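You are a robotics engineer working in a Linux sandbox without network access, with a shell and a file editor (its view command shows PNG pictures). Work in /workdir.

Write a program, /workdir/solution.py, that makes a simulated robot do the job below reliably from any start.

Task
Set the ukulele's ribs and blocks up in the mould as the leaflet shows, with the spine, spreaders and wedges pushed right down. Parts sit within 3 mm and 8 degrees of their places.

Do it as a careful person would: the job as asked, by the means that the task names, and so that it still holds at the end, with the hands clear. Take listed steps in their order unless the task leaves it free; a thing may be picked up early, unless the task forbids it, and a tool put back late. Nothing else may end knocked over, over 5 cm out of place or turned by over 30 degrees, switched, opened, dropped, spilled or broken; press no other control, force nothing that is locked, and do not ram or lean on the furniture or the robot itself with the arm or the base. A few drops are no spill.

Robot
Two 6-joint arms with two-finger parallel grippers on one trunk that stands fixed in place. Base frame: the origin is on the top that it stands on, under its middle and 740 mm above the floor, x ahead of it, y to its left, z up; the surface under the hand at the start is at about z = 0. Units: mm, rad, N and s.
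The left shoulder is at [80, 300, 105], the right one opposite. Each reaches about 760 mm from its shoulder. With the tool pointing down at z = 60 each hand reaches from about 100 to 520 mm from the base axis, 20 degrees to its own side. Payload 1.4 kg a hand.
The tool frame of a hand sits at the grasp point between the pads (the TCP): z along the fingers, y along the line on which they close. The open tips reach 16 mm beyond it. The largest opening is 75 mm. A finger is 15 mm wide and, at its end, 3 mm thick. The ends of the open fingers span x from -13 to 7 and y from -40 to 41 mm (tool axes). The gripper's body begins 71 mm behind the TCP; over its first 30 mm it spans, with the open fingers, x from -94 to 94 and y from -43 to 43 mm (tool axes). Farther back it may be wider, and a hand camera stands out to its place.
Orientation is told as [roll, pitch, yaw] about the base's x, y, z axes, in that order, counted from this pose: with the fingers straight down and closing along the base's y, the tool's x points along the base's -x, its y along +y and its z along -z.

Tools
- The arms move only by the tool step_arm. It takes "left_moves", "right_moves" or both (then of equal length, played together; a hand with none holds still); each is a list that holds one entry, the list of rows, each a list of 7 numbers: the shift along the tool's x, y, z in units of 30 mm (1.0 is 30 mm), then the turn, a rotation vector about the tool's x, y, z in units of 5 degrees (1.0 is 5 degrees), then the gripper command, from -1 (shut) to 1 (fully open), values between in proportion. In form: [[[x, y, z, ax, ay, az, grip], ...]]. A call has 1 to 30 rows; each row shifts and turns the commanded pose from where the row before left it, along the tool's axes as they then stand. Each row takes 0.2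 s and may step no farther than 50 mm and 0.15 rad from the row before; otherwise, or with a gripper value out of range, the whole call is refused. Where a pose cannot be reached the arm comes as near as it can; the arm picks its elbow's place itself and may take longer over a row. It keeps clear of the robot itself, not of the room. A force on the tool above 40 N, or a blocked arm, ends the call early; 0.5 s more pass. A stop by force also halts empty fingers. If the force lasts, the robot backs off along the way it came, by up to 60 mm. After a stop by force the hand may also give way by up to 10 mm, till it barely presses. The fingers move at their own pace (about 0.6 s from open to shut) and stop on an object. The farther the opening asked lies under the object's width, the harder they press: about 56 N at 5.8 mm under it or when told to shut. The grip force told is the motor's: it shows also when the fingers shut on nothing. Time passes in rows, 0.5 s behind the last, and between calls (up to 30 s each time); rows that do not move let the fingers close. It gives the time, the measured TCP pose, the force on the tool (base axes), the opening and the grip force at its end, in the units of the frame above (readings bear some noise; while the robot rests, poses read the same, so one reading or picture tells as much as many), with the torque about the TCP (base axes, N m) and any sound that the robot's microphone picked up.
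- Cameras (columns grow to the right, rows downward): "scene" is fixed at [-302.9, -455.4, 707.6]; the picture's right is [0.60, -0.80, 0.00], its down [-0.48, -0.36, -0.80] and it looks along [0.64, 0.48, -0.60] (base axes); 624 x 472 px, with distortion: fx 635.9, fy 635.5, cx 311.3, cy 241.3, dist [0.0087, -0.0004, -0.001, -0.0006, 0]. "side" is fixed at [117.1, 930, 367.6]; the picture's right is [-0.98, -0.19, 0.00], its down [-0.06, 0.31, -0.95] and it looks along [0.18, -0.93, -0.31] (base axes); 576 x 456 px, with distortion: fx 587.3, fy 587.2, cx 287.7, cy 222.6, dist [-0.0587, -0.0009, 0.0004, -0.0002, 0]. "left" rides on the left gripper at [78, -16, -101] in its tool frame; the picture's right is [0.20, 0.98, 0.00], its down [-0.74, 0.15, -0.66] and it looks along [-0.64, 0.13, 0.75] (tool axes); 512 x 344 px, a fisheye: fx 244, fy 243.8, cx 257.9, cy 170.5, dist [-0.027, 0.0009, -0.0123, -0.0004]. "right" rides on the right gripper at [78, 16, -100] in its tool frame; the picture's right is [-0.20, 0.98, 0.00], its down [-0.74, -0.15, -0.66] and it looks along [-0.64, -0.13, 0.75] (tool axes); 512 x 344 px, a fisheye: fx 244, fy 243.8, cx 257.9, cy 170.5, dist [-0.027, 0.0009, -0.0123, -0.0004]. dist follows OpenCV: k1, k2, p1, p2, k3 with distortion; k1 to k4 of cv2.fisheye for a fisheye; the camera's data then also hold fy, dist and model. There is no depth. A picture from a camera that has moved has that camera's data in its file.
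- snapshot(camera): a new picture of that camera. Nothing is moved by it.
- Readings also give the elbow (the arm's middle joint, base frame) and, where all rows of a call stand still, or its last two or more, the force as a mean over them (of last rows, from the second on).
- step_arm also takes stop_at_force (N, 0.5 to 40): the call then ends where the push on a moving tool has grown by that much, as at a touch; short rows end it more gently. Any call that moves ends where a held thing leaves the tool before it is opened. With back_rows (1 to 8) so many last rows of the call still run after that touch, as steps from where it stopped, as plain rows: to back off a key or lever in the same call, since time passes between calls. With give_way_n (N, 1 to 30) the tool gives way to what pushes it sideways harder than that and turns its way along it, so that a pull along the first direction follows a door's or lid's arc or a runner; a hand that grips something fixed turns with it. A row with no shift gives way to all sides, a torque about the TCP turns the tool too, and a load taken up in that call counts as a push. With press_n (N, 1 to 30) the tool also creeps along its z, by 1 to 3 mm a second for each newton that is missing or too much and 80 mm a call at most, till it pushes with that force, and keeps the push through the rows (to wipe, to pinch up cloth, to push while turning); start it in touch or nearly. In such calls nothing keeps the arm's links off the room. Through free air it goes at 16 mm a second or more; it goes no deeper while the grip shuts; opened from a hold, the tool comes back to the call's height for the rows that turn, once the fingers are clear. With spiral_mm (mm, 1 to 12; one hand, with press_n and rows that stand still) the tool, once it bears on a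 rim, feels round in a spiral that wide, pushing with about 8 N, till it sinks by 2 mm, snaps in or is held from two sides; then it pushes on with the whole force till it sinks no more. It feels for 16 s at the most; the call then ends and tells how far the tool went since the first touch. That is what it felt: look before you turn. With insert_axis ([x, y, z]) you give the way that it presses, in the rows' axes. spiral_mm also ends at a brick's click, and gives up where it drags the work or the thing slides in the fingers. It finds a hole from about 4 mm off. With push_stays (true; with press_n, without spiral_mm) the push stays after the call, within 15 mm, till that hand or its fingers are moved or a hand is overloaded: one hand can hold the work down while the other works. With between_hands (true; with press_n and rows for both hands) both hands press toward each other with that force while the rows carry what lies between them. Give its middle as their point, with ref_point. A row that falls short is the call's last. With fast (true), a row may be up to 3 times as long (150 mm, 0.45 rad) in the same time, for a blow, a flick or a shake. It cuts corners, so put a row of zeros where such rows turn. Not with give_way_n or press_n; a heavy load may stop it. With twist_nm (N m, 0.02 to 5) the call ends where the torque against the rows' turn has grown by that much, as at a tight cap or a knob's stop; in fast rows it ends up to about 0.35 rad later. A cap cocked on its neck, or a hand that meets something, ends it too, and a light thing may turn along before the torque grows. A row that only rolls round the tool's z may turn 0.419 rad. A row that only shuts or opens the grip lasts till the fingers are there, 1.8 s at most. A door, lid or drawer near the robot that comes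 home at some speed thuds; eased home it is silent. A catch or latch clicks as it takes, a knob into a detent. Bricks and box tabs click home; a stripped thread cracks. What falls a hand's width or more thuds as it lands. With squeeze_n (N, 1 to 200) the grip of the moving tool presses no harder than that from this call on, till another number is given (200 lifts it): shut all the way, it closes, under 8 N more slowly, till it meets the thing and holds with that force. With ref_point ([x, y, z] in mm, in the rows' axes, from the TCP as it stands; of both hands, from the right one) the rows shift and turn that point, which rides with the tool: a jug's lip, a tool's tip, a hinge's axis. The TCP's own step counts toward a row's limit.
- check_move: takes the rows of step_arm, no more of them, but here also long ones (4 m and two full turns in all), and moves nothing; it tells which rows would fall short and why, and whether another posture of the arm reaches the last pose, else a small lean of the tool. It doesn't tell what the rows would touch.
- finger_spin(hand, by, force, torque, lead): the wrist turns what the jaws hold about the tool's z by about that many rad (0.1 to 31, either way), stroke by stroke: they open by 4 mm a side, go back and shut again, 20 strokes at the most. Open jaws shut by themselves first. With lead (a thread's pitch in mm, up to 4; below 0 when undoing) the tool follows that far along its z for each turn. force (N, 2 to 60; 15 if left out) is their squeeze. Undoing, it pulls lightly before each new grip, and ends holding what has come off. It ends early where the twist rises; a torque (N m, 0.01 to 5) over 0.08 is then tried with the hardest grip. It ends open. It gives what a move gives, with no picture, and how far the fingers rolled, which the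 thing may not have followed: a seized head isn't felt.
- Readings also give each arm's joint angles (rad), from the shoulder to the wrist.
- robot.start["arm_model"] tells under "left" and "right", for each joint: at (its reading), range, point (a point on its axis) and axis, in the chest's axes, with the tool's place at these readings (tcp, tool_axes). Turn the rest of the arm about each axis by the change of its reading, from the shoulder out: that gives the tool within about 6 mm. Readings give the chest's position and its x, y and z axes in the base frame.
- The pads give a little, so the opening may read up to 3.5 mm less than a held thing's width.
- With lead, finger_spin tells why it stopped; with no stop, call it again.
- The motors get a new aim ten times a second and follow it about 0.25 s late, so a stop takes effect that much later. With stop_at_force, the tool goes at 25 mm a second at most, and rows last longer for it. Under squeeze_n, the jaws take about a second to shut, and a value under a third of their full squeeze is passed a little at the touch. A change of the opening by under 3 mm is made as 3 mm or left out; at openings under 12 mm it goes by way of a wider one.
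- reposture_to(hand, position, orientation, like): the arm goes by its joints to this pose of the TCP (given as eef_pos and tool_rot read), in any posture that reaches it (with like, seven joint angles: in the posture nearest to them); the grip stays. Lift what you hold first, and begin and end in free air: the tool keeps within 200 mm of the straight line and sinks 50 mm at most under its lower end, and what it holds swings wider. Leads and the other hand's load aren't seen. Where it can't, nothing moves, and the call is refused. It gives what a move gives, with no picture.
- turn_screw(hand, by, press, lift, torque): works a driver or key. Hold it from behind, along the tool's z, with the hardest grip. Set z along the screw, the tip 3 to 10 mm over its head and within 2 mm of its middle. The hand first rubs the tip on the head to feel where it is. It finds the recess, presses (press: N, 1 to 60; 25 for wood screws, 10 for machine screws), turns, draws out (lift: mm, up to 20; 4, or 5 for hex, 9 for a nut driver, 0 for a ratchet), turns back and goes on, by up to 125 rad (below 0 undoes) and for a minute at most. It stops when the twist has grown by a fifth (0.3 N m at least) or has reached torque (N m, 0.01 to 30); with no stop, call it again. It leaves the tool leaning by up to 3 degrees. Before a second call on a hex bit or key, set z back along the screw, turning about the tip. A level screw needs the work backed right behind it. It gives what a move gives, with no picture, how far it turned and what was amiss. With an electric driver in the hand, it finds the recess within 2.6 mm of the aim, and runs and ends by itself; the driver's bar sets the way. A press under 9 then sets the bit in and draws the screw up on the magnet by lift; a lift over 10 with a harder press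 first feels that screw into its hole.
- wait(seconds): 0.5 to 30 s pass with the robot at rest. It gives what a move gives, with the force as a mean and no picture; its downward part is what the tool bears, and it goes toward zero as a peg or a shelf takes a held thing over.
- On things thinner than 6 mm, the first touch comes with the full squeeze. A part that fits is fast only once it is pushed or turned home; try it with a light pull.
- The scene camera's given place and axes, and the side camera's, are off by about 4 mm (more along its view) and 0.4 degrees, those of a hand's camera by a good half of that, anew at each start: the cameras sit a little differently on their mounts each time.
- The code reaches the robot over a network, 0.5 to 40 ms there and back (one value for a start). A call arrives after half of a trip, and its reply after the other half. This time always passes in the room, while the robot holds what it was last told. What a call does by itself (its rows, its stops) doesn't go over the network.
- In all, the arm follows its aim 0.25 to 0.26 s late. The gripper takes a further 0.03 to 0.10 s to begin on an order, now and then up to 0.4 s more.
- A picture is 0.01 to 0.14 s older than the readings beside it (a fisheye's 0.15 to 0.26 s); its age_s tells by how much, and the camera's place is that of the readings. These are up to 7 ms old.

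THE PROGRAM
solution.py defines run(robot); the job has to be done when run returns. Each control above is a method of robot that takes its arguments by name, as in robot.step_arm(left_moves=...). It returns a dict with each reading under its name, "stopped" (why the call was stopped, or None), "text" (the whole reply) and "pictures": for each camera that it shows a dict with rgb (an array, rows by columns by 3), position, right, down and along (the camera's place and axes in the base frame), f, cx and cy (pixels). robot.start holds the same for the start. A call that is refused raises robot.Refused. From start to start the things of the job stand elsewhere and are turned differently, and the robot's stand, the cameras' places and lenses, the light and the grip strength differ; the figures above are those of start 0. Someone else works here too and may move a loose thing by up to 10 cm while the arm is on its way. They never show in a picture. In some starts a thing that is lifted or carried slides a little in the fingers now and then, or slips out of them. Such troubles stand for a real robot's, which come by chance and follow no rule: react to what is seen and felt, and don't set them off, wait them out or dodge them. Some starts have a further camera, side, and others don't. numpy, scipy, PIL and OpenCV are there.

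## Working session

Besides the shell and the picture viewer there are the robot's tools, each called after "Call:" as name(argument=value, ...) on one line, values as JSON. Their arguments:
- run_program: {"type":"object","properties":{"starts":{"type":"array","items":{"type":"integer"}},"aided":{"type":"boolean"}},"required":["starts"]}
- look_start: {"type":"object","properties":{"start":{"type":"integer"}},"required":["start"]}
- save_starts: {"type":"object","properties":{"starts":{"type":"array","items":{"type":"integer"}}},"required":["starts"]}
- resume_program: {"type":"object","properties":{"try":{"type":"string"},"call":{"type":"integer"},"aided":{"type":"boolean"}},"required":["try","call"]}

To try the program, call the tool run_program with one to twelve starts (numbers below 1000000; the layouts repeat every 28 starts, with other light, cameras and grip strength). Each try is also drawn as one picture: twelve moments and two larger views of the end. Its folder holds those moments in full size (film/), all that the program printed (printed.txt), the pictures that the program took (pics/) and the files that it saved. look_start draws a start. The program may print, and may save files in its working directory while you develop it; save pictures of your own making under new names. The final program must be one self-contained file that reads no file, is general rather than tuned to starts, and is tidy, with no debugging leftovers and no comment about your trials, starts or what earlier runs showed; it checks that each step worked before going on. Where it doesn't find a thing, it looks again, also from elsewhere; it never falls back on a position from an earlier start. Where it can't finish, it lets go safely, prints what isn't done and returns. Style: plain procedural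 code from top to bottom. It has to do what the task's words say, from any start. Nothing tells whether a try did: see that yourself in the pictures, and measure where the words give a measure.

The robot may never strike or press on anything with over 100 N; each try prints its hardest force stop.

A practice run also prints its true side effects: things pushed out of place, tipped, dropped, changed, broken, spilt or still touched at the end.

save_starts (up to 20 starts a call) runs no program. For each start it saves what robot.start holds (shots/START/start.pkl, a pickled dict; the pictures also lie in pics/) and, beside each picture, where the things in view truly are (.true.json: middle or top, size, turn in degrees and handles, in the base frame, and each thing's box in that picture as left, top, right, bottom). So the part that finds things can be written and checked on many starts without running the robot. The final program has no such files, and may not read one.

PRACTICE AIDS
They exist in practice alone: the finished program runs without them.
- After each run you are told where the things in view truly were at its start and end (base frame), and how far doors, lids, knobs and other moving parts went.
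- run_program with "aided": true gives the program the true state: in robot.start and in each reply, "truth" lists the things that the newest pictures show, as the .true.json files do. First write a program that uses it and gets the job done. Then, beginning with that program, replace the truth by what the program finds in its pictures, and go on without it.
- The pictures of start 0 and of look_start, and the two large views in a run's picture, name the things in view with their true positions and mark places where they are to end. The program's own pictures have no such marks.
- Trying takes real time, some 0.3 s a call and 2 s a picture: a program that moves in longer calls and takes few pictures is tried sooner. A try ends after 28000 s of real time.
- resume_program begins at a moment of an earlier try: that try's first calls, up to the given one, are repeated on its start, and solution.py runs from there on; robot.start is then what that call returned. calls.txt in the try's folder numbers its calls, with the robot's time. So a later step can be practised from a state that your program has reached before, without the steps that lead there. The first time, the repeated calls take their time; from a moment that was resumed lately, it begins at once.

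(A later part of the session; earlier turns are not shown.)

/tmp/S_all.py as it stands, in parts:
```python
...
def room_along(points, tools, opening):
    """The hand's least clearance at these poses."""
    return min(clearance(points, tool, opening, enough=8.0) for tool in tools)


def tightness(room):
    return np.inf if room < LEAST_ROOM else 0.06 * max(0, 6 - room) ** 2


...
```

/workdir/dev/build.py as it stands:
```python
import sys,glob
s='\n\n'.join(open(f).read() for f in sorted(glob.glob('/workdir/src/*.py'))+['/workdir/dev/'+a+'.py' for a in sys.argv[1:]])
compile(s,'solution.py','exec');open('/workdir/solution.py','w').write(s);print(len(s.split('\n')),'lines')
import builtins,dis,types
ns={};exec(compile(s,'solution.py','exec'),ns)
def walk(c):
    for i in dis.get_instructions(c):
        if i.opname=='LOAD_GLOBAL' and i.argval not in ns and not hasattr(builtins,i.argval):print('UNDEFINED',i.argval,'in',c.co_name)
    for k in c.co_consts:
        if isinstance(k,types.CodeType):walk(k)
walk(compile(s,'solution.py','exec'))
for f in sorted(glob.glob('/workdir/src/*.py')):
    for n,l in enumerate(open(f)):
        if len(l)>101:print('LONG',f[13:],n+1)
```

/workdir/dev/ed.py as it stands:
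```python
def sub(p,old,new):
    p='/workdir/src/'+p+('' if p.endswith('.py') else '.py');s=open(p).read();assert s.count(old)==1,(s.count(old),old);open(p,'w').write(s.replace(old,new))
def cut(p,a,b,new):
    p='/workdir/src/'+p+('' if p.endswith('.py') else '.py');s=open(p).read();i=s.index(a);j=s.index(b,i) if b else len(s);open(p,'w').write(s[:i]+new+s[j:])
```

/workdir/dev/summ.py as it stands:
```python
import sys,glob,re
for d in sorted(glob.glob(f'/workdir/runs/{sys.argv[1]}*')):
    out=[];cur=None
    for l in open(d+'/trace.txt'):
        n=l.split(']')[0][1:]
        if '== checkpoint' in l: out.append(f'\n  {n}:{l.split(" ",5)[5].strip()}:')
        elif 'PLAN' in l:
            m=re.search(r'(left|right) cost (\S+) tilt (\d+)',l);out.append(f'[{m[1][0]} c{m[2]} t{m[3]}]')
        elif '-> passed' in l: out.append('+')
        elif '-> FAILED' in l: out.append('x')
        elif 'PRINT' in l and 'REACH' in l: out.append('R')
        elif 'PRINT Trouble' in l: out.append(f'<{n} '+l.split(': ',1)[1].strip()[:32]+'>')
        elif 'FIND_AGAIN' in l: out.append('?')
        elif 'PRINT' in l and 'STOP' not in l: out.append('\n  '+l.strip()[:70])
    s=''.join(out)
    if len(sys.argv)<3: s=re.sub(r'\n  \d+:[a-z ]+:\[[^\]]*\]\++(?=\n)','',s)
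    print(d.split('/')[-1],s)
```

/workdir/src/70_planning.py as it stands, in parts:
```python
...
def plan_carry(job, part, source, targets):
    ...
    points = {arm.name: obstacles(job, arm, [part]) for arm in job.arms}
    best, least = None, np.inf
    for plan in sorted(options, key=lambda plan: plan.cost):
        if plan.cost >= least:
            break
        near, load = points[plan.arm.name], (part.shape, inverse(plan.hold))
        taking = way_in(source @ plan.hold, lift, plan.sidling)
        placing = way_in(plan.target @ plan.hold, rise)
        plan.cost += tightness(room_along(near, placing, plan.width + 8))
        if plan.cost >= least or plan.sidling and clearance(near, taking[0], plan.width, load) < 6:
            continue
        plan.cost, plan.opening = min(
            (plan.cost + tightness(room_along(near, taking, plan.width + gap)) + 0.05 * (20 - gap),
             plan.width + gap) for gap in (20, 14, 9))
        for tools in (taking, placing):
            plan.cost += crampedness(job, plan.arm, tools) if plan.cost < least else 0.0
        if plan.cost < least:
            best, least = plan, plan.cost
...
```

Call:
run_program(starts=[119,93,102,116,92,94])

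```text
start 119: the program ran to its end; ended at 858 s after 642 calls; force stops 0; side effects: none; picture: runs/035_start119/film.png
truly, at the start (base frame, mm): bent mahogany rib middle [366.0, -106.0, 28.0], turned -91.0 degrees; bent mahogany rib middle [360.0, 300.0, 28.0], turned 90.0 degrees; wide neck block middle [270.0, -35.0, 36.0], turned -81.0 degrees; narrow tail block middle [152.0, 313.0, 36.0], turned -24.0 degrees; notched spine middle [363.0, -184.0, 20.0], turned 4.0 degrees; long spreader middle [359.0, 375.0, 24.0], turned -6.0 degrees; short spreader middle [143.0, -127.0, 24.0], turned -18.0 degrees; medium spreader middle [178.0, 462.0, 24.0], turned -79.0 degrees; walnut wedge middle [425.0, -32.0, 48.0], turned 0.0 degrees; walnut wedge middle [425.0, 272.0, 48.0], turned 0.0 degrees; black jack socket middle [328.0, -435.0, 11.0], turned -90.0 degrees; brass saddle middle [328.0, 456.0, 7.0], turned -90.0 degrees; blue tone potentiometer middle [259.0, -435.0, 18.0], turned -90.0 degrees; brass thumb nut middle [278.0, 458.0, 5.0], turned -90.0 degrees; brass saddle middle [328.0, 504.0, 7.0], turned -90.0 degrees; brass thumb nut middle [278.0, 507.0, 5.0], turned -90.0 degrees
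truly, at the end (base frame, mm): bent mahogany rib middle [359.0, 79.0, 43.0], turned -90.0 degrees; bent mahogany rib middle [359.0, 161.0, 43.0], turned 90.0 degrees; wide neck block middle [466.0, 120.0, 46.0], turned -90.0 degrees; narrow tail block middle [253.0, 120.0, 46.0], turned -91.0 degrees; notched spine middle [360.0, 120.0, 30.0], turned 0.0 degrees; long spreader middle [300.0, 119.0, 39.0], turned -89.0 degrees; short spreader middle [382.0, 120.0, 39.0], turned -90.0 degrees; medium spreader middle [428.0, 121.0, 39.0], turned 90.0 degrees; walnut wedge middle [267.0, 120.0, 54.0], turned 0.0 degrees; walnut wedge middle [451.0, 121.0, 54.0], turned 0.0 degrees; large volume potentiometer middle [119.0, -435.0, 18.0], turned -90.0 degrees; large volume potentiometer middle [189.0, -435.0, 18.0], turned -90.0 degrees; blue tone potentiometer middle [259.0, -435.0, 18.0], turned -90.0 degrees; white spacer collar middle [227.0, 548.0, 4.0], turned -90.0 degrees; tapered control panel middle [120.0, -600.0, 11.0], turned -90.0 degrees; brass thumb nut middle [278.0, 458.0, 5.0], turned -90.0 degrees
[93] Trouble with the right rib: the right rib was not where it had been.
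[346] Trouble with the tail block: it does not go into its place.
[642] All parts are in their places.
calls 642 cpu 95 t 858.5

start 93: the program ran to its end; ended at 903 s after 744 calls; force stops 0; side effects: none; picture: runs/035_start93/film.png
truly, at the start (base frame, mm): bent mahogany rib middle [360.0, -60.0, 28.0], turned -90.0 degrees; bent mahogany rib middle [364.0, 315.0, 28.0], turned 86.0 degrees; wide neck block middle [171.0, 93.0, 36.0], turned -73.0 degrees; narrow tail block middle [139.0, 256.0, 36.0], turned -51.0 degrees; notched spine middle [351.0, -171.0, 20.0], turned -18.0 degrees; long spreader middle [458.0, 397.0, 24.0], turned 178.0 degrees; short spreader middle [115.0, -151.0, 24.0], turned -44.0 degrees; medium spreader middle [235.0, 444.0, 24.0], turned 87.0 degrees; walnut wedge middle [425.0, -32.0, 48.0], turned 0.0 degrees; walnut wedge middle [425.0, 272.0, 48.0], turned 0.0 degrees; black jack socket middle [328.0, -435.0, 11.0], turned -90.0 degrees; brass saddle middle [328.0, 456.0, 7.0], turned -90.0 degrees; blue tone potentiometer middle [259.0, -435.0, 18.0], turned -90.0 degrees; brass thumb nut middle [278.0, 458.0, 5.0], turned -90.0 degrees; brass saddle middle [328.0, 504.0, 7.0], turned -90.0 degrees; brass thumb nut middle [278.0, 507.0, 5.0], turned -90.0 degrees
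truly, at the end (base frame, mm): bent mahogany rib middle [359.0, 80.0, 43.0], turned -90.0 degrees; bent mahogany rib middle [359.0, 161.0, 43.0], turned 90.0 degrees; wide neck block middle [465.0, 120.0, 46.0], turned 90.0 degrees; narrow tail block middle [252.0, 120.0, 46.0], turned -91.0 degrees; notched spine middle [359.0, 120.0, 30.0], turned 0.0 degrees; long spreader middle [300.0, 120.0, 39.0], turned 90.0 degrees; short spreader middle [382.0, 120.0, 39.0], turned -90.0 degrees; medium spreader middle [427.0, 121.0, 39.0], turned -90.0 degrees; walnut wedge middle [450.0, 120.0, 54.0], turned -1.0 degrees; walnut wedge middle [267.0, 121.0, 54.0], turned -1.0 degrees; large volume potentiometer middle [119.0, -435.0, 18.0], turned -90.0 degrees; large volume potentiometer middle [189.0, -435.0, 18.0], turned -90.0 degrees; blue tone potentiometer middle [259.0, -435.0, 18.0], turned -90.0 degrees; white spacer collar middle [227.0, 548.0, 4.0], turned -90.0 degrees; tapered control panel middle [120.0, -600.0, 11.0], turned -90.0 degrees; brass thumb nut middle [278.0, 458.0, 5.0], turned -90.0 degrees
[444] Trouble with the tail block: it does not go into its place.
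[744] All parts are in their places.
calls 744 cpu 137 t 903.3

start 102: the program ran to its end; ended at 775 s after 622 calls; force stops 0; side effects: none; picture: runs/035_start102/film.png
truly, at the start (base frame, mm): bent mahogany rib middle [356.0, -123.0, 28.0], turned -86.0 degrees; bent mahogany rib middle [375.0, 279.0, 28.0], turned 82.0 degrees; wide neck block middle [170.0, 20.0, 36.0], turned -73.0 degrees; narrow tail block middle [114.0, 224.0, 36.0], turned 83.0 degrees; notched spine middle [436.0, -289.0, 20.0], turned -80.0 degrees; long spreader middle [446.0, 377.0, 24.0], turned -3.0 degrees; short spreader middle [94.0, -80.0, 24.0], turned -58.0 degrees; medium spreader middle [153.0, 378.0, 24.0], turned -87.0 degrees; walnut wedge middle [425.0, -82.0, 48.0], turned 0.0 degrees; walnut wedge middle [425.0, 222.0, 48.0], turned 0.0 degrees; brass saddle middle [328.0, 406.0, 7.0], turned -90.0 degrees; brass thumb nut middle [278.0, 408.0, 5.0], turned -90.0 degrees; brass saddle middle [328.0, 454.0, 7.0], turned -90.0 degrees; black jack socket middle [328.0, -485.0, 11.0], turned -90.0 degrees; black tailpiece middle [380.0, 490.0, 6.0], turned 0.0 degrees; silver bridge bar middle [437.0, 490.0, 6.0], turned 0.0 degrees
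truly, at the end (base frame, mm): bent mahogany rib middle [360.0, 29.0, 43.0], turned -90.0 degrees; bent mahogany rib middle [360.0, 110.0, 43.0], turned 90.0 degrees; wide neck block middle [466.0, 70.0, 46.0], turned 90.0 degrees; narrow tail block middle [252.0, 70.0, 46.0], turned 90.0 degrees; notched spine middle [360.0, 70.0, 30.0], turned 0.0 degrees; long spreader middle [300.0, 70.0, 39.0], turned -89.0 degrees; short spreader middle [382.0, 69.0, 39.0], turned -90.0 degrees; medium spreader middle [428.0, 69.0, 39.0], turned -90.0 degrees; walnut wedge middle [267.0, 69.0, 54.0], turned 0.0 degrees; walnut wedge middle [451.0, 70.0, 54.0], turned 0.0 degrees; large volume potentiometer middle [119.0, -485.0, 18.0], turned -90.0 degrees; large volume potentiometer middle [189.0, -485.0, 18.0], turned -90.0 degrees; white spacer collar middle [227.0, 498.0, 4.0], turned -90.0 degrees; blue tone potentiometer middle [259.0, -485.0, 18.0], turned -90.0 degrees; white spacer collar middle [227.0, 550.0, 4.0], turned -90.0 degrees; brass thumb nut middle [278.0, 457.0, 5.0], turned -90.0 degrees
[622] All parts are in their places.
calls 622 cpu 84 t 775.4

start 116: the program ran to its end; ended at 796 s after 542 calls; force stops 0; side effects: none; picture: runs/035_start116/film.png
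truly, at the start (base frame, mm): bent mahogany rib middle [314.0, -175.0, 28.0], turned -85.0 degrees; bent mahogany rib middle [310.0, 200.0, 28.0], turned 90.0 degrees; wide neck block middle [126.0, -51.0, 36.0], turned -66.0 degrees; narrow tail block middle [233.0, 166.0, 36.0], turned -112.0 degrees; notched spine middle [330.0, -351.0, 20.0], turned 141.0 degrees; long spreader middle [507.0, 310.0, 24.0], turned -157.0 degrees; short spreader middle [101.0, -166.0, 24.0], turned -14.0 degrees; medium spreader middle [95.0, 164.0, 24.0], turned -12.0 degrees; walnut wedge middle [375.0, -132.0, 48.0], turned 0.0 degrees; walnut wedge middle [375.0, 172.0, 48.0], turned 0.0 degrees; brass saddle middle [278.0, 356.0, 7.0], turned -90.0 degrees; silver bridge bar middle [387.0, 440.0, 6.0], turned 0.0 degrees; black tailpiece middle [330.0, 440.0, 6.0], turned 0.0 degrees; brass saddle middle [278.0, 404.0, 7.0], turned -90.0 degrees; brass thumb nut middle [228.0, 358.0, 5.0], turned -90.0 degrees; brass saddle middle [278.0, 452.0, 7.0], turned -90.0 degrees
truly, at the end (base frame, mm): bent mahogany rib middle [310.0, -20.0, 43.0], turned -90.0 degrees; bent mahogany rib middle [310.0, 61.0, 43.0], turned 90.0 degrees; wide neck block middle [416.0, 20.0, 46.0], turned 90.0 degrees; narrow tail block middle [203.0, 20.0, 46.0], turned -91.0 degrees; notched spine middle [310.0, 21.0, 30.0], turned 0.0 degrees; long spreader middle [250.0, 20.0, 39.0], turned 90.0 degrees; short spreader middle [332.0, 20.0, 39.0], turned -90.0 degrees; medium spreader middle [378.0, 21.0, 39.0], turned -90.0 degrees; walnut wedge middle [218.0, 20.0, 54.0], turned -1.0 degrees; walnut wedge middle [401.0, 20.0, 54.0], turned 0.0 degrees; large volume potentiometer middle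 [139.0, -535.0, 18.0], turned -90.0 degrees; brass thumb nut middle [228.0, 456.0, 5.0], turned -90.0 degrees; large volume potentiometer middle [69.0, -535.0, 18.0], turned -90.0 degrees; brass thumb nut middle [228.0, 407.0, 5.0], turned -90.0 degrees; blue tone potentiometer middle [209.0, -535.0, 18.0], turned -90.0 degrees; brass thumb nut middle [228.0, 505.0, 5.0], turned -90.0 degrees
[100] Trouble with the right rib: the right rib was not where it had been.
[542] All parts are in their places.
calls 542 cpu 91 t 795.8

start 92: the program ran to its end; ended at 698 s after 460 calls; force stops 0; side effects: none; picture: runs/035_start92/film.png
truly, at the start (base frame, mm): bent mahogany rib middle [360.0, -310.0, 28.0], turned -90.0 degrees; bent mahogany rib middle [360.0, 50.0, 28.0], turned 90.0 degrees; wide neck block middle [283.0, -279.0, 36.0], turned -72.0 degrees; narrow tail block middle [290.0, 126.0, 36.0], turned 103.0 degrees; notched spine middle [348.0, -485.0, 20.0], turned 95.0 degrees; long spreader middle [409.0, 134.0, 24.0], turned -177.0 degrees; short spreader middle [191.0, -413.0, 24.0], turned 164.0 degrees; medium spreader middle [141.0, 120.0, 24.0], turned -18.0 degrees; walnut wedge middle [425.0, -282.0, 48.0], turned 0.0 degrees; walnut wedge middle [425.0, 22.0, 48.0], turned 0.0 degrees; black tailpiece middle [380.0, 290.0, 6.0], turned 0.0 degrees; silver bridge bar middle [437.0, 290.0, 6.0], turned 0.0 degrees; brass saddle middle [328.0, 302.0, 7.0], turned -90.0 degrees; brass saddle middle [328.0, 254.0, 7.0], turned -90.0 degrees; brass saddle middle [328.0, 350.0, 7.0], turned -90.0 degrees; brass saddle middle [328.0, 206.0, 7.0], turned -90.0 degrees
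truly, at the end (base frame, mm): bent mahogany rib middle [359.0, -170.0, 43.0], turned -90.0 degrees; bent mahogany rib middle [359.0, -89.0, 43.0], turned 90.0 degrees; wide neck block middle [466.0, -130.0, 46.0], turned -89.0 degrees; narrow tail block middle [252.0, -130.0, 46.0], turned 89.0 degrees; notched spine middle [359.0, -129.0, 30.0], turned 0.0 degrees; long spreader middle [300.0, -129.0, 39.0], turned 90.0 degrees; short spreader middle [382.0, -129.0, 39.0], turned -90.0 degrees; medium spreader middle [428.0, -129.0, 39.0], turned -90.0 degrees; walnut wedge middle [266.0, -131.0, 54.0], turned -1.0 degrees; walnut wedge middle [450.0, -130.0, 54.0], turned 0.0 degrees; large volume potentiometer middle [119.0, -685.0, 18.0], turned -90.0 degrees; brass thumb nut middle [278.0, 306.0, 5.0], turned -90.0 degrees; large volume potentiometer middle [189.0, -685.0, 18.0], turned -90.0 degrees; brass saddle middle [328.0, 350.0, 7.0], turned -90.0 degrees; teal bass body middle [345.0, 592.0, 33.0], turned -90.0 degrees; blue tone potentiometer middle [259.0, -685.0, 18.0], turned -90.0 degrees
[460] All parts are in their places.
calls 460 cpu 83 t 698.4

start 94: the program ran to its end; ended at 726 s after 509 calls; force stops 0; side effects: none; picture: runs/035_start94/film.png
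truly, at the start (base frame, mm): bent mahogany rib middle [360.0, -310.0, 28.0], turned -90.0 degrees; bent mahogany rib middle [360.0, 50.0, 28.0], turned 90.0 degrees; wide neck block middle [172.0, -204.0, 36.0], turned -82.0 degrees; narrow tail block middle [219.0, 12.0, 36.0], turned -69.0 degrees; notched spine middle [469.0, -469.0, 20.0], turned 114.0 degrees; long spreader middle [489.0, 172.0, 24.0], turned 166.0 degrees; short spreader middle [321.0, -416.0, 24.0], turned -124.0 degrees; medium spreader middle [154.0, 146.0, 24.0], turned -56.0 degrees; walnut wedge middle [425.0, -282.0, 48.0], turned 0.0 degrees; walnut wedge middle [425.0, 22.0, 48.0], turned 0.0 degrees; black tailpiece middle [380.0, 290.0, 6.0], turned 0.0 degrees; silver bridge bar middle [437.0, 290.0, 6.0], turned 0.0 degrees; brass saddle middle [328.0, 302.0, 7.0], turned -90.0 degrees; brass saddle middle [328.0, 254.0, 7.0], turned -90.0 degrees; brass saddle middle [328.0, 350.0, 7.0], turned -90.0 degrees; brass saddle middle [328.0, 206.0, 7.0], turned -90.0 degrees
truly, at the end (base frame, mm): bent mahogany rib middle [359.0, -170.0, 43.0], turned -90.0 degrees; bent mahogany rib middle [359.0, -90.0, 43.0], turned 90.0 degrees; wide neck block middle [466.0, -131.0, 46.0], turned -90.0 degrees; narrow tail block middle [252.0, -130.0, 46.0], turned -91.0 degrees; notched spine middle [359.0, -130.0, 30.0], turned 0.0 degrees; long spreader middle [300.0, -130.0, 39.0], turned 90.0 degrees; short spreader middle [382.0, -131.0, 39.0], turned -90.0 degrees; walnut wedge middle [267.0, -130.0, 54.0], turned -1.0 degrees; walnut wedge middle [451.0, -131.0, 54.0], turned 0.0 degrees; white spacer collar middle [227.0, 350.0, 4.0], turned -90.0 degrees; brass thumb nut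 middle [278.0, 355.0, 5.0], turned -90.0 degrees; white spacer collar middle [227.0, 298.0, 4.0], turned -90.0 degrees; brass thumb nut middle [278.0, 306.0, 5.0], turned -90.0 degrees; brass saddle middle [328.0, 350.0, 7.0], turned -90.0 degrees; teal bass body middle [345.0, 592.0, 33.0], turned -90.0 degrees; large volume potentiometer middle [119.0, -685.0, 18.0], turned -90.0 degrees
[509] All parts are in their places.
calls 509 cpu 72 t 726.1
```

```bash
cd /workdir && python3 dev/summ.py 035; grep -n "FOUND" runs/035_start119/trace.txt runs/035_start116/trace.txt | cut -c1-330; awk '/checkpoint.*tail block/,/checkpoint.*spine/' runs/035_start119/trace.txt | cut -c1-170
```

```text
035_start102 
  167:tail block:[l c9.8 t28][l c1.7 t0]++
  468:medium spreader:[l c3.5 t0]+x++
  570:tail wedge:[r c3.9 t32]+x++
  [622] PRINT All parts are in their places.
035_start116 
  88:right rib:[r c2.2 t8]?<100 the right rib was not where it h>[r c2.2 t8]++
  219:spine:[r c3.3 t0][r c1.2 t8]+
  386:medium spreader:[l c2.8 t16]+x++
  485:tail wedge:[r c3.6 t24]++x+
  [542] PRINT All parts are in their places.
035_start119 
  82:right rib:[r c2.9 t16]?<93 the right rib was not where it h>[r c2.9 t16]++
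  162:tail block:[l c10.2 t24]+xxxxxx<346 it does not go into its place.>[l c1.9 t0]++
  513:medium spreader:[l c2.7 t16]+x++
  [642] PRINT All parts are in their places.
035_start92 
  192:spine:[r c3.3 t0][r c1.2 t8]+
  [460] PRINT All parts are in their places.
035_start93 
  88:right rib:[r c2.7 t16]+xxx+
  215:tail block:[l c10.8 t28]+xxxxxx<444 it does not go into its place.>[l c3.3 t16]++
  [744] PRINT All parts are in their places.
035_start94 
  54:left rib:[l c2.7 t16]x+
  205:spine:[r c3.3 t8][r c1.1 t0]x+
  [509] PRINT All parts are in their places.
runs/035_start119/trace.txt:1:[52] FOUND [('left rib', (0, 190, 0, 0.69)), ('right rib', (4, -237, 0, 0.61)), ('neck block', (-90, -156, -83, 0.65)), ('tail block', (-209, 193, 160, 0.61)), ('spine', (2, -303, 5, 0.48)), ('long spreader', (-2, 255, 174, 0.59)), ('short spreader', (-216, -249, -18, 0.59)), ('medium spreader', (-1
runs/035_start119/trace.txt:18:[93] FOUND [('right rib', (-58, -242, -1, 0.72)), ('neck block', (-90, -156, -83, 0.65)), ('tail block', (-209, 193, 160, 0.61)), ('spine', (2, -303, 5, 0.48)), ('long spreader', (-2, 255, 174, 0.59)), ('short spreader', (-216, -249, -18, 0.59)), ('medium spreader', (-184, 342, -78, 0.57)), ('neck 
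runs/035_start116/trace.txt:1:[54] FOUND [('left rib', (0, 190, 0, 0.73)), ('right rib', (6, -205, 5, 0.68)), ('neck block', (-185, -71, -66, 0.68)), ('tail block', (-77, 146, -112, 0.65)), ('spine', (20, -370, 141, 0.42)), ('long spreader', (198, 289, -157, 0.55)), ('short spreader', (-210, -186, -14, 0.48)), ('medium spreader'
runs/035_start116/trace.txt:20:[100] FOUND [('right rib', (45, -260, 1, 0.68)), ('neck block', (-185, -71, -66, 0.68)), ('tail block', (-77, 146, -112, 0.65)), ('spine', (20, -370, 141, 0.42)), ('long spreader', (198, 289, -157, 0.55)), ('short spreader', (-210, -186, -14, 0.48)), ('medium spreader', (-215, 144, 168, 0.57)), ('n
[162] == checkpoint t 310.6 tail block
[259] PLAN tail block left cost 10.2 tilt 24 sidling tcp [-14.7   0.   64.6] open 36 w 16.0 src [-209.  193.  160.] tgt [-107.    0.   10.  -90.]
[271]    watch -53.6 173.4   6.6 -10.3  -6.9  65.4 q0.76/216 op15.4 [ 0  0 -2] ih 
[271] TAKEN tail block off plan  -2.0  -0.2   0.3   0.2   0.2  -0.8 op 15.4
[274]    watch  -0.1  -0.8  70.1   0.0   0.2  -0.6 q0.72/740 op15.2 [ 0 -1  2] ih 
[274]   gate rise 59.6 aside [5. 2.]
[276]    watch   4.1   3.9  61.5   3.6   6.3   0.4 q0.70/762 op15.2 [-3  2 -2] ih 
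[278]    watch   4.0   3.1  62.9   3.5   6.1  -0.0 q0.70/759 op15.2 [-3  0 -3] ih 
[280]    watch   4.0   2.1  54.4   3.0   6.2   0.3 q0.71/740 op15.2 [0 0 2] ih 
[280]   -> passed
[280]   gate rise 4.8 aside [0.5 2.5]
[282]    watch   0.0   3.2  11.0   2.9   6.4   0.8 q0.68/573 op15.2 [0 0 1] ih 
[284]    watch  -0.8   5.0   5.6   3.6   5.9  -0.7 q0.69/556 op15.2 [ 2  2 11] ih 
[288]    watch  12.3  -4.5   5.0  -1.2  -2.9  -0.3 q0.58/628 op15.2 [ 3 -1  2] ih 
[288]   -> FAILED
[289]   gate rise 4.8 aside [0.6 2.4]
[291]    watch   1.1   3.7   8.6   3.4   5.9   0.4 q0.58/581 op15.2 [-4  1 -1] ih 
[293]    watch   0.5   2.3   9.3   3.2   5.9  -0.4 q0.58/572 op15.2 [-4  1 -2] ih 
[295]    watch  -0.6   3.4   6.1   2.7   6.7   0.4 q0.67/541 op15.2 [1 1 7] ih 
[297]    watch  -0.6   3.2   6.0   2.2   6.8   0.7 q0.67/543 op15.2 [-1  2  6] ih 
[301]    watch  15.9  -2.5   6.0  -0.8  -3.1   0.5 q0.72/666 op15.2 [ 3 -1  1] ih 
[301]   -> FAILED
[302]   gate rise 4.8 aside [0.5 2.2]
[304]    watch   0.8   3.5  10.5   2.8   6.1   0.0 q0.71/579 op15.2 [-4  2 -2] ih 
[306]    watch   1.2   2.5  11.9   2.8   5.6  -0.1 q0.71/586 op15.2 [4 1 1] ih 
[308]    watch  -0.8   3.3   5.7   3.6   6.4   0.1 q0.69/544 op15.2 [ 3  2 11] ih 
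[312]    watch   8.4  -5.2   5.6  -0.1  -1.7   0.5 q0.59/607 op15.4 [ 2 -1  4] ih  -1.4  -0.3   0.9  -0.4   1.5   0.5
[312]   -> FAILED
[313]   gate rise 4.8 aside [-0.5  1.6]
[315]    watch  -0.5  -0.4   9.1   2.8   5.5  -0.3 q0.71/563 op15.2 [-4  1 -2] ih 
[317]    watch  -0.5   2.1  10.0   3.2   6.2   0.5 q0.70/560 op15.2 [-4  1 -3] ih 
[319]    watch  -1.0   2.1   7.3   2.0   6.9   0.4 q0.68/547 op15.2 [ 2  3 11] ih 
[321]    watch  -1.1  -0.5   6.8   2.0   6.9   0.7 q0.69/543 op15.2 [ 1  4 11] ih 
[325]    watch   5.0  -8.9   7.5  -1.7  -0.6   0.2 q0.56/610 op15.4 [0 0 5] ih   0.9  -0.4  -0.6  -0.4   0.3   0.3
[325]   -> FAILED
[326]   gate rise 4.8 aside [1.8 3.4]
[328]    watch   2.0   4.5   8.1   3.1   5.9  -0.2 q0.54/573 op15.4 [-4  1 -1] ih 
[330]    watch   0.8   5.2   3.7   3.9   5.7   0.1 q0.55/560 op15.2 [ 2  3 11] ih 
[334]    watch   7.1  -2.1   4.8  -0.4  -1.6   0.6 q0.56/612 op15.4 [1 2 6] ih  -0.4  -0.0  -1.1  -0.1   0.7   0.2
[334]   -> FAILED
[335]   gate rise 4.8 aside [1.3 3.8]
[337]    watch   1.0   2.7   8.9   3.1   5.8  -0.4 q0.57/577 op15.2 [-3  1 -2] ih 
[339]    watch  -0.2   3.6   6.0   2.3   7.0   0.6 q0.67/559 op15.2 [2 2 8] ih 
[341]    watch  -0.3   3.1   5.9   2.2   6.8   0.3 q0.67/559 op15.2 [0 3 9] ih 
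[345]    watch  19.5  -4.9   8.1  -1.6  -3.6   0.4 q0.67/718 op15.2 [ 3 -1  4] ih 
[345]   -> FAILED
[346] PRINT Trouble with the tail block: it does not go into its place.
[350]    watch 111.3 153.9  34.1  -0.3  -0.4  -6.1 q0.73/205 op15.2 [-4  4 -2] ih 
[352]    watch 112.2 153.6   0.6  -0.2  -0.4  -7.0 q0.74/195 op15.2 [0 1 2] ih 
[356] LETGO q0.53/68   5.9 148.2   0.6   2.2  -2.4  83.5
[356] PLAN tail block left cost 1.9 tilt 0 tcp [-0.  -3.  53.4] open 50 w 30.0 src [  6. 148.  83.] tgt [-107.    0.   10.   90.]
[368]    watch 114.9 146.4  33.7   0.4  -0.6  -6.4 q0.72/603 op29.0 [-1  1 -4] ih 
[368] TAKEN tail block off plan  -0.3   2.6   0.1   0.1   0.2   0.6 op 29.0
[370]    watch  -2.9   2.7  69.0   0.1   0.7  -0.0 q0.76/510 op29.0 [2 1 2] ih 
[370]   gate rise 59.6 aside [5. 2.]
[372]    watch   7.1   1.6  63.9   2.7   5.5  -0.2 q0.76/548 op29.0 [-4  2 -3] ih 
[374]    watch   5.8   2.0  56.3   3.0   6.0   0.4 q0.74/540 op29.0 [1 0 2] ih 
[374]   -> passed
[374]   gate rise 4.8 aside [0.5 2.5]
[376]    watch  -0.1   2.9  10.3   3.0   6.1   0.4 q0.75/471 op29.0 [1 0 2] ih 
[378]    watch  -0.7   0.9   2.1   2.8   5.9  -0.6 q0.73/475 op29.0 [ 3 -1  9] ih 
[382]    watch   0.5  -0.4   0.7  -0.0  -0.2  -0.0 q0.72/471 op29.0 [ 2 -1  4] ih 
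[382]   -> passed
[386]    watch   0.3  -0.5   0.6  -0.1  -0.3  -0.5 q0.72/470 op29.0 [1 0 7] ih 
[389] LETGO q0.57/58 -106.3  -0.3   9.3  -0.3   0.0  89.3
[389] SEATED tail block   0.7  -0.3   0.0   0.0   0.0  -0.7 t 504.5
[389] == checkpoint t 504.5 spine
```

```bash
cd /workdir && ls runs/035_start94/film; python3 - <<'E'
import cv2,glob
im=cv2.imread('runs/035_start94/film.png');cv2.imwrite('v/a.png',im[600:])
E
```

```text
00_0s.png
01_22s.png
02_46s.png
03_84s.png
04_118s.png
05_182s.png
06_227s.png
07_283s.png
08_353s.png
09_487s.png
10_612s.png
11_726s.png
```

View /workdir/v/a.png

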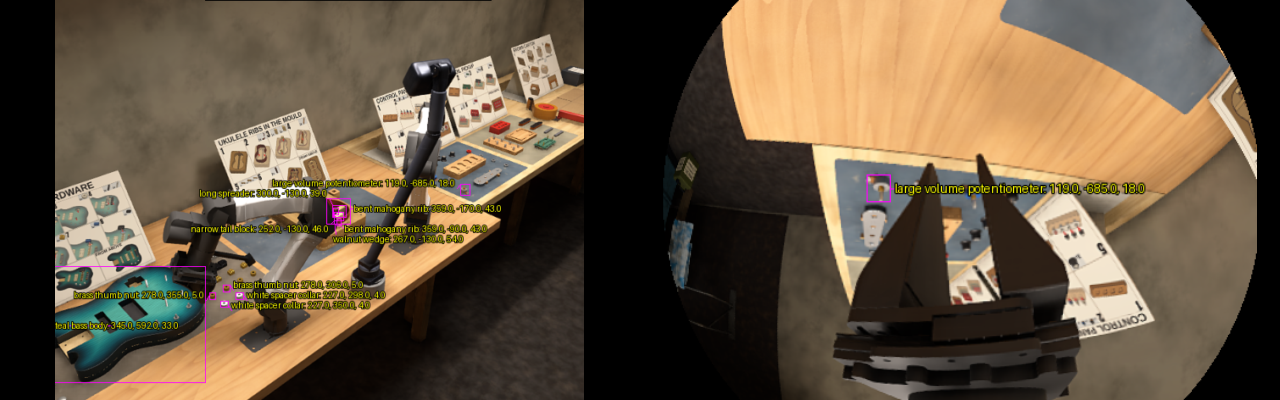

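```bash
cd /workdir/dev && cat > /tmp/e1.py <<'E'
from ed import *
sub('70_planning','''        plan.cost += tightness(room_along(near, placing, plan.width + 8))
''','''        plan.cost += tightness(min(room_along(near, placing, plan.width + gap) for gap in (8, 0)))
''')
E
PYTHONPATH=. python3 /tmp/e1.py; cd ..; python3 dev/build.py tail full; awk '/checkpoint.*right rib/,/checkpoint.*neck block/' runs/035_start93/trace.txt | cut -c1-150; awk '/checkpoint.*medium/,/checkpoint.*neck wedge/' runs/035_start102/trace.txt | cut -c1-150;  awk '/checkpoint.*medium/,/checkpoint.*neck wedge/' runs/035_start116/trace.txt | cut -c1-150
```

```text
2112 lines
[88] == checkpoint t 197.3 right rib
[88] PLAN right rib right cost 2.7 tilt 16 tcp [ -8.6 -13.9  58.5] open 23 w 2.6 src [   0. -189.    0.] tgt [  0. -50.  14.   0.]
[102]    watch  -0.9 -141.3  22.2  -0.6   0.5   0.9 q0.73/483 op1.1 [-1  0 -3] ih 
[102] TAKEN right rib off plan  -0.5  -0.0  -0.6   0.1  -0.1   1.6 op 1.1
[104]    watch   0.9   0.5  63.9  -0.2  -0.0  -0.7 q0.75/494 op1.1 [-4 -6 -4] ih 
[104]   gate rise 54.8 aside [ 1.5 -3.5]
[106]    watch   0.5  -7.0  57.2  -1.2  -1.2   0.5 q0.72/538 op1.1 [4 5 2] ih 
[108]    watch   2.7  -3.4  57.8  -0.1  -1.7  -0.6 q0.73/485 op1.1 [6 6 3] ih 
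[110]    watch   3.3  -3.5  66.9   0.4  -2.4   0.2 q0.73/502 op1.1 [ 0  0 -3] ih 
[112]    watch   1.3  -4.8  59.4  -0.3  -1.7  -0.3 q0.73/503 op1.1 [ 0 -2  1] ih 
[114]    watch   1.7  -3.8  51.2  -0.5  -1.9   0.5 q0.72/511 op1.1 [5 6 2] ih 
[114]   -> passed
[114]   gate rise 35.6 aside [ 1.5 -0.3]
[116]    watch   1.1   1.4  43.7   0.3  -2.4  -0.2 q0.60/504 op1.1 [6 5 3] ih 
[118]    watch   2.7   0.1  44.1   0.2  -2.0  -0.0 q0.58/489 op1.1 [-5 -6 -3] ih 
[120]    watch  -0.9  -4.6  37.6  -0.7  -1.2  -0.3 q0.59/497 op1.1 [ 2 -1  2] ih 
[122]    watch   1.0  -2.8  40.8  -0.5  -1.9   0.1 q0.59/489 op1.1 [-3 -6 -3] ih 
[124]    watch   1.3  -0.6  37.8   0.4  -2.2   0.0 q0.59/494 op1.1 [6 7 4] ih 
[128]    watch -15.6   9.4  30.9   1.9   2.8   1.2 q0.58/553 op1.1 [-4 -4  0] ih 
[128]   -> FAILED
[129]   gate rise 35.6 aside [ 1.6 -0.1]
[131]    watch  -0.4   7.2  43.8   1.4  -1.1   0.8 q0.65/525 op1.1 [2 6 0] ih 
[133]    watch  -1.0   1.3  43.2   0.5  -1.2  -0.2 q0.68/518 op1.1 [3 5 2] ih 
[135]    watch  -0.5   0.5  43.4  -0.3  -2.1   0.5 q0.69/517 op1.1 [4 4 2] ih 
[137]    watch  -1.1   1.2  43.3   0.2  -1.6  -0.1 q0.64/517 op1.1 [2 4 0] ih 
[139]    watch   0.0  -0.9  37.5  -0.1  -2.0   0.2 q0.64/508 op1.1 [4 7 4] ih 
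[143]    watch  -4.1   1.6  27.4  -1.2   4.8   0.4 q0.61/508 op1.1 [-3 -5  0] ih  -4.3  -2.0  -0.6  -2.1   4.7   0.0
[143]   -> FAILED
[144]   gate rise 35.6 aside [1.6 0.4]
[146]    watch   5.0  -0.3  40.9  -0.4  -2.9  -0.7 q0.61/460 op1.1 [5 6 3] ih 
[148]    watch   1.8  -1.6  40.5  -0.6  -1.9   0.4 q0.61/477 op1.1 [-1  1 -4] ih 
[150]    watch   3.6   2.4  43.5   0.7  -2.1  -0.2 q0.60/467 op1.1 [ 0  1 -2] ih 
[152]    watch   4.6  -1.0  44.8  -0.2  -2.4  -0.1 q0.62/474 op1.1 [-3 -7 -4] ih 
[154]    watch   2.8  -0.9  38.5  -0.2  -2.5  -0.2 q0.60/478 op1.1 [5 4 2] ih 
[158]    watch  -0.7   3.8  30.8   1.0  -1.5  -0.3 q0.40/477 FREE op1.3 [-5 -5  1] ih   1.1   0.8  -0.6   0.7  -1.1  -0.1
[158]   -> FAILED
[159]   gate rise 35.6 aside [ 2.3 -1.5]
[161]    watch   2.0  -3.3  40.6  -0.6  -1.6  -0.1 q0.64/495 op1.1 [ 1  1 -2] ih 
[163]    watch   2.9  -1.9  41.7  -0.2  -2.1   0.2 q0.64/493 op1.1 [5 6 2] ih 
[165]    watch   3.7  -1.4  38.9   0.2  -2.8  -0.2 q0.62/493 op1.1 [6 5 4] ih 
[169]    watch  -0.8   0.1  20.2  -0.0   0.5  -0.4 q0.57/479 op1.1 [-3 -5 -2] ih 
[169]   -> passed
[173]    watch   0.6  -0.1  -1.2   0.1   0.1  -0.1 q0.55/478 op1.1 [-5 -4  0] ih 
[176] LETGO q0.70/60   1.4 -49.9  13.0   0.1  -0.3   0.0
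[176] SEATED right rib   1.4   0.1   0.0   0.0   0.0   0.0 t 294.2
[176] == checkpoint t 294.2 neck block
[468] == checkpoint t 583.9 medium spreader
[471] PLAN medium spreader left cost 3.5 tilt 0 tcp [-23.    0.   44.3] open 36 w 16.0 src [-207.  306.  -87.] tgt [ 68.   0.  14. -90.]
[483]    watch -276.8 308.6  28.6   0.5  -0.2   2.7 q0.00/0 FREE op15.4 [ 0  0 -3] ih 
[483] TAKEN medium spreader off plan  -0.4  -0.7   0.3   0.0  -0.2  -0.7 op 15.4
[485]    watch  -1.0  -3.2  57.6  -0.6   1.4   0.3 q0.62/1304 op15.4 [-5  2 -2] ih 
[485]   gate rise 54.8 aside [0. 0.]
[487]    watch  -0.5   0.8  47.8   0.6   1.2  -0.3 q0.62/1297 op15.4 [ 6 -3  1] ih 
[489]    watch   0.1   1.3  54.6   0.5   0.6  -0.0 q0.61/1297 op15.4 [ 0  0 -4] ih 
[491]    watch   0.7   1.1  59.2   0.2  -0.2   0.1 q0.62/1299 op15.4 [ 6 -2  2] ih 
[493]    watch   1.2   0.8  49.3   0.2  -0.2   0.0 q0.61/1302 op15.4 [ 6 -1  1] ih 
[493]   -> passed
[493]   gate rise 34.8 aside [0. 0.]
[495]    watch   2.0   0.1  40.5   0.1  -0.4  -0.1 q0.60/1305 op15.4 [ 6 -3  1] ih 
[497]    watch   1.4   0.5  36.7   0.2  -0.3   0.1 q0.61/1304 op15.4 [ 6 -2  1] ih 
[499]    watch  -1.0   0.8  35.7   0.3   0.2   0.2 q0.61/1307 op15.4 [ 0  0 -3] ih 
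[501]    watch  -1.0   0.2  39.9   0.0   0.1  -0.1 q0.60/1311 op15.4 [-1  1 -2] ih 
[503]    watch  -1.8   0.5  35.8  -0.1  -0.1  -0.1 q0.60/1306 op15.4 [ 6 -1  4] ih 
[503]   -> FAILED
[504]   gate rise 34.8 aside [-0.2  0.3]
[506]    watch  -0.9   0.4  35.7   0.1   0.4   0.3 q0.60/1307 op15.4 [-8  6  0] ih 
[508]    watch  -0.8   0.4  32.7  -0.2  -0.4  -0.1 q0.60/1307 op15.4 [ 6 -1  2] ih 
[508]   -> passed
[508]   gate rise 17.3 aside [1.8 0. ]
[510]    watch   4.9   0.5  18.6   0.3  -6.9   0.1 q0.59/1301 op15.4 [ 5 -2 -1] ih 
[512]    watch   3.3   0.8  20.0   0.3  -6.9  -0.1 q0.59/1315 op15.4 [ 6 -3  0] ih 
[514]    watch   1.5   1.4   3.8   0.6  -6.1  -0.4 q0.57/1263 op15.4 [-1  2  2] ih 
[518]    watch  -2.0   2.0   0.3   1.5   0.7  -0.5 q0.57/1256 op15.4 [-4  2 -2] ih 
[518]   -> passed
[522]    watch   0.5   0.4   0.5   0.1  -0.2   0.4 q0.56/1259 op15.4 [ 2 -1 -2] ih 
[525] LETGO q0.81/135  69.1  -0.5  14.0   0.6   0.1 -90.2
[525] SEATED medium spreader   0.6  -0.5   0.0   0.0   0.0  -0.2 t 652.7
[525] == checkpoint t 652.7 neck wedge
[386] == checkpoint t 604.8 medium spreader
[390] PLAN medium spreader left cost 2.8 tilt 16 tcp [-27.5  -0.   40. ] open 36 w 16.0 src [-215.  144.  168.] tgt [68.  0. 14. 90.]
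[402]    watch -283.2 138.6  30.3  -0.6   0.8  78.1 q0.75/447 op15.1 [ 0 -1 -4] ih 
[402] TAKEN medium spreader off plan   0.1  -0.1  -0.8   0.2  -0.2  -0.1 op 15.1
[404]    watch   2.8   1.7  64.8   0.1   0.1  -0.3 q0.67/963 op15.1 [-5  3 -3] ih 
[404]   gate rise 54.8 aside [0. 0.]
[406]    watch   2.8   1.5  55.9   0.1   0.2   0.1 q0.66/963 op15.1 [ 6 -5  2] ih 
[408]    watch   1.9   1.3  57.5  -0.1  -0.1   0.4 q0.67/959 op15.1 [ 6 -4  2] ih 
[410]    watch   0.5  -0.0  57.6  -0.0  -0.1   0.1 q0.67/959 op15.1 [-5  5 -5] ih 
[412]    watch   0.7  -0.2  49.2  -0.0  -0.4  -0.4 q0.67/974 op15.1 [ 6 -4  1] ih 
[412]   -> passed
[412]   gate rise 34.8 aside [0. 0.]
[414]    watch   0.1  -1.4  40.5  -0.2  -0.1  -0.5 q0.66/964 op15.1 [ 6 -4  1] ih 
[416]    watch  -0.4  -1.5  39.7  -0.2  -0.0   0.0 q0.66/965 op15.1 [ 4 -4  1] ih 
[418]    watch   0.5  -0.9  39.5  -0.1  -0.2  -0.2 q0.65/969 op15.1 [ 4 -5  1] ih 
[420]    watch   0.5  -0.3  37.3  -0.0  -0.1  -0.1 q0.65/976 op15.1 [ 5 -5  1] ih 
[422]    watch   0.9  -0.4  37.6  -0.6  -0.8   0.1 q0.66/967 op15.1 [ 4 -6  4] ih 
[422]   -> FAILED
[423]   gate rise 34.8 aside [-0.2  0.3]
[425]    watch   0.6  -0.3  41.9  -0.3  -0.3  -0.1 q0.66/972 op15.1 [-7  5 -3] ih 
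[427]    watch  -0.2  -0.4  37.6   0.1   0.3   0.2 q0.65/969 op15.1 [0 0 1] ih 
[429]    watch   0.7  -0.2  22.0   0.2   0.2  -0.2 q0.63/943 op15.1 [ 6 -6  1] ih 
[429]   -> passed
[429]   gate rise 17.3 aside [1.8 0. ]
[431]    watch   1.7  -0.8  16.6   0.3  -6.2   0.1 q0.62/919 op15.1 [ 5 -4  1] ih 
[433]    watch   2.3  -1.1  17.6   0.1  -6.5  -0.0 q0.61/921 op15.1 [ 4 -6 -1] ih 
[435]    watch   2.3  -0.5  21.4   0.2  -6.6  -0.1 q0.61/927 op15.1 [ 0 -2 -4] ih 
[437]    watch   2.4  -0.5  23.3  -0.3  -7.1  -0.1 q0.60/922 op15.1 [ 4 -6  1] ih 
[439]    watch   2.5  -0.7  17.7  -0.5  -7.2  -0.2 q0.60/919 op15.1 [-1 -3  6] ih 
[443]    watch  -0.6  -1.5   2.3   0.2   0.8  -0.5 q0.58/988 op15.1 [-5  3 -2] ih 
[443]   -> passed
[447]    watch   1.0  -1.5  -1.0  -0.2   0.1  -0.2 q0.59/972 op15.1 [-6  3 -2] ih 
[450] LETGO q0.85/110  69.2  -0.3  13.7  -0.0   0.0  89.9
[450] SEATED medium spreader   0.7  -0.3   0.0   0.0   0.0  -0.1 t 673.7
[450] == checkpoint t 673.7 neck wedge
```

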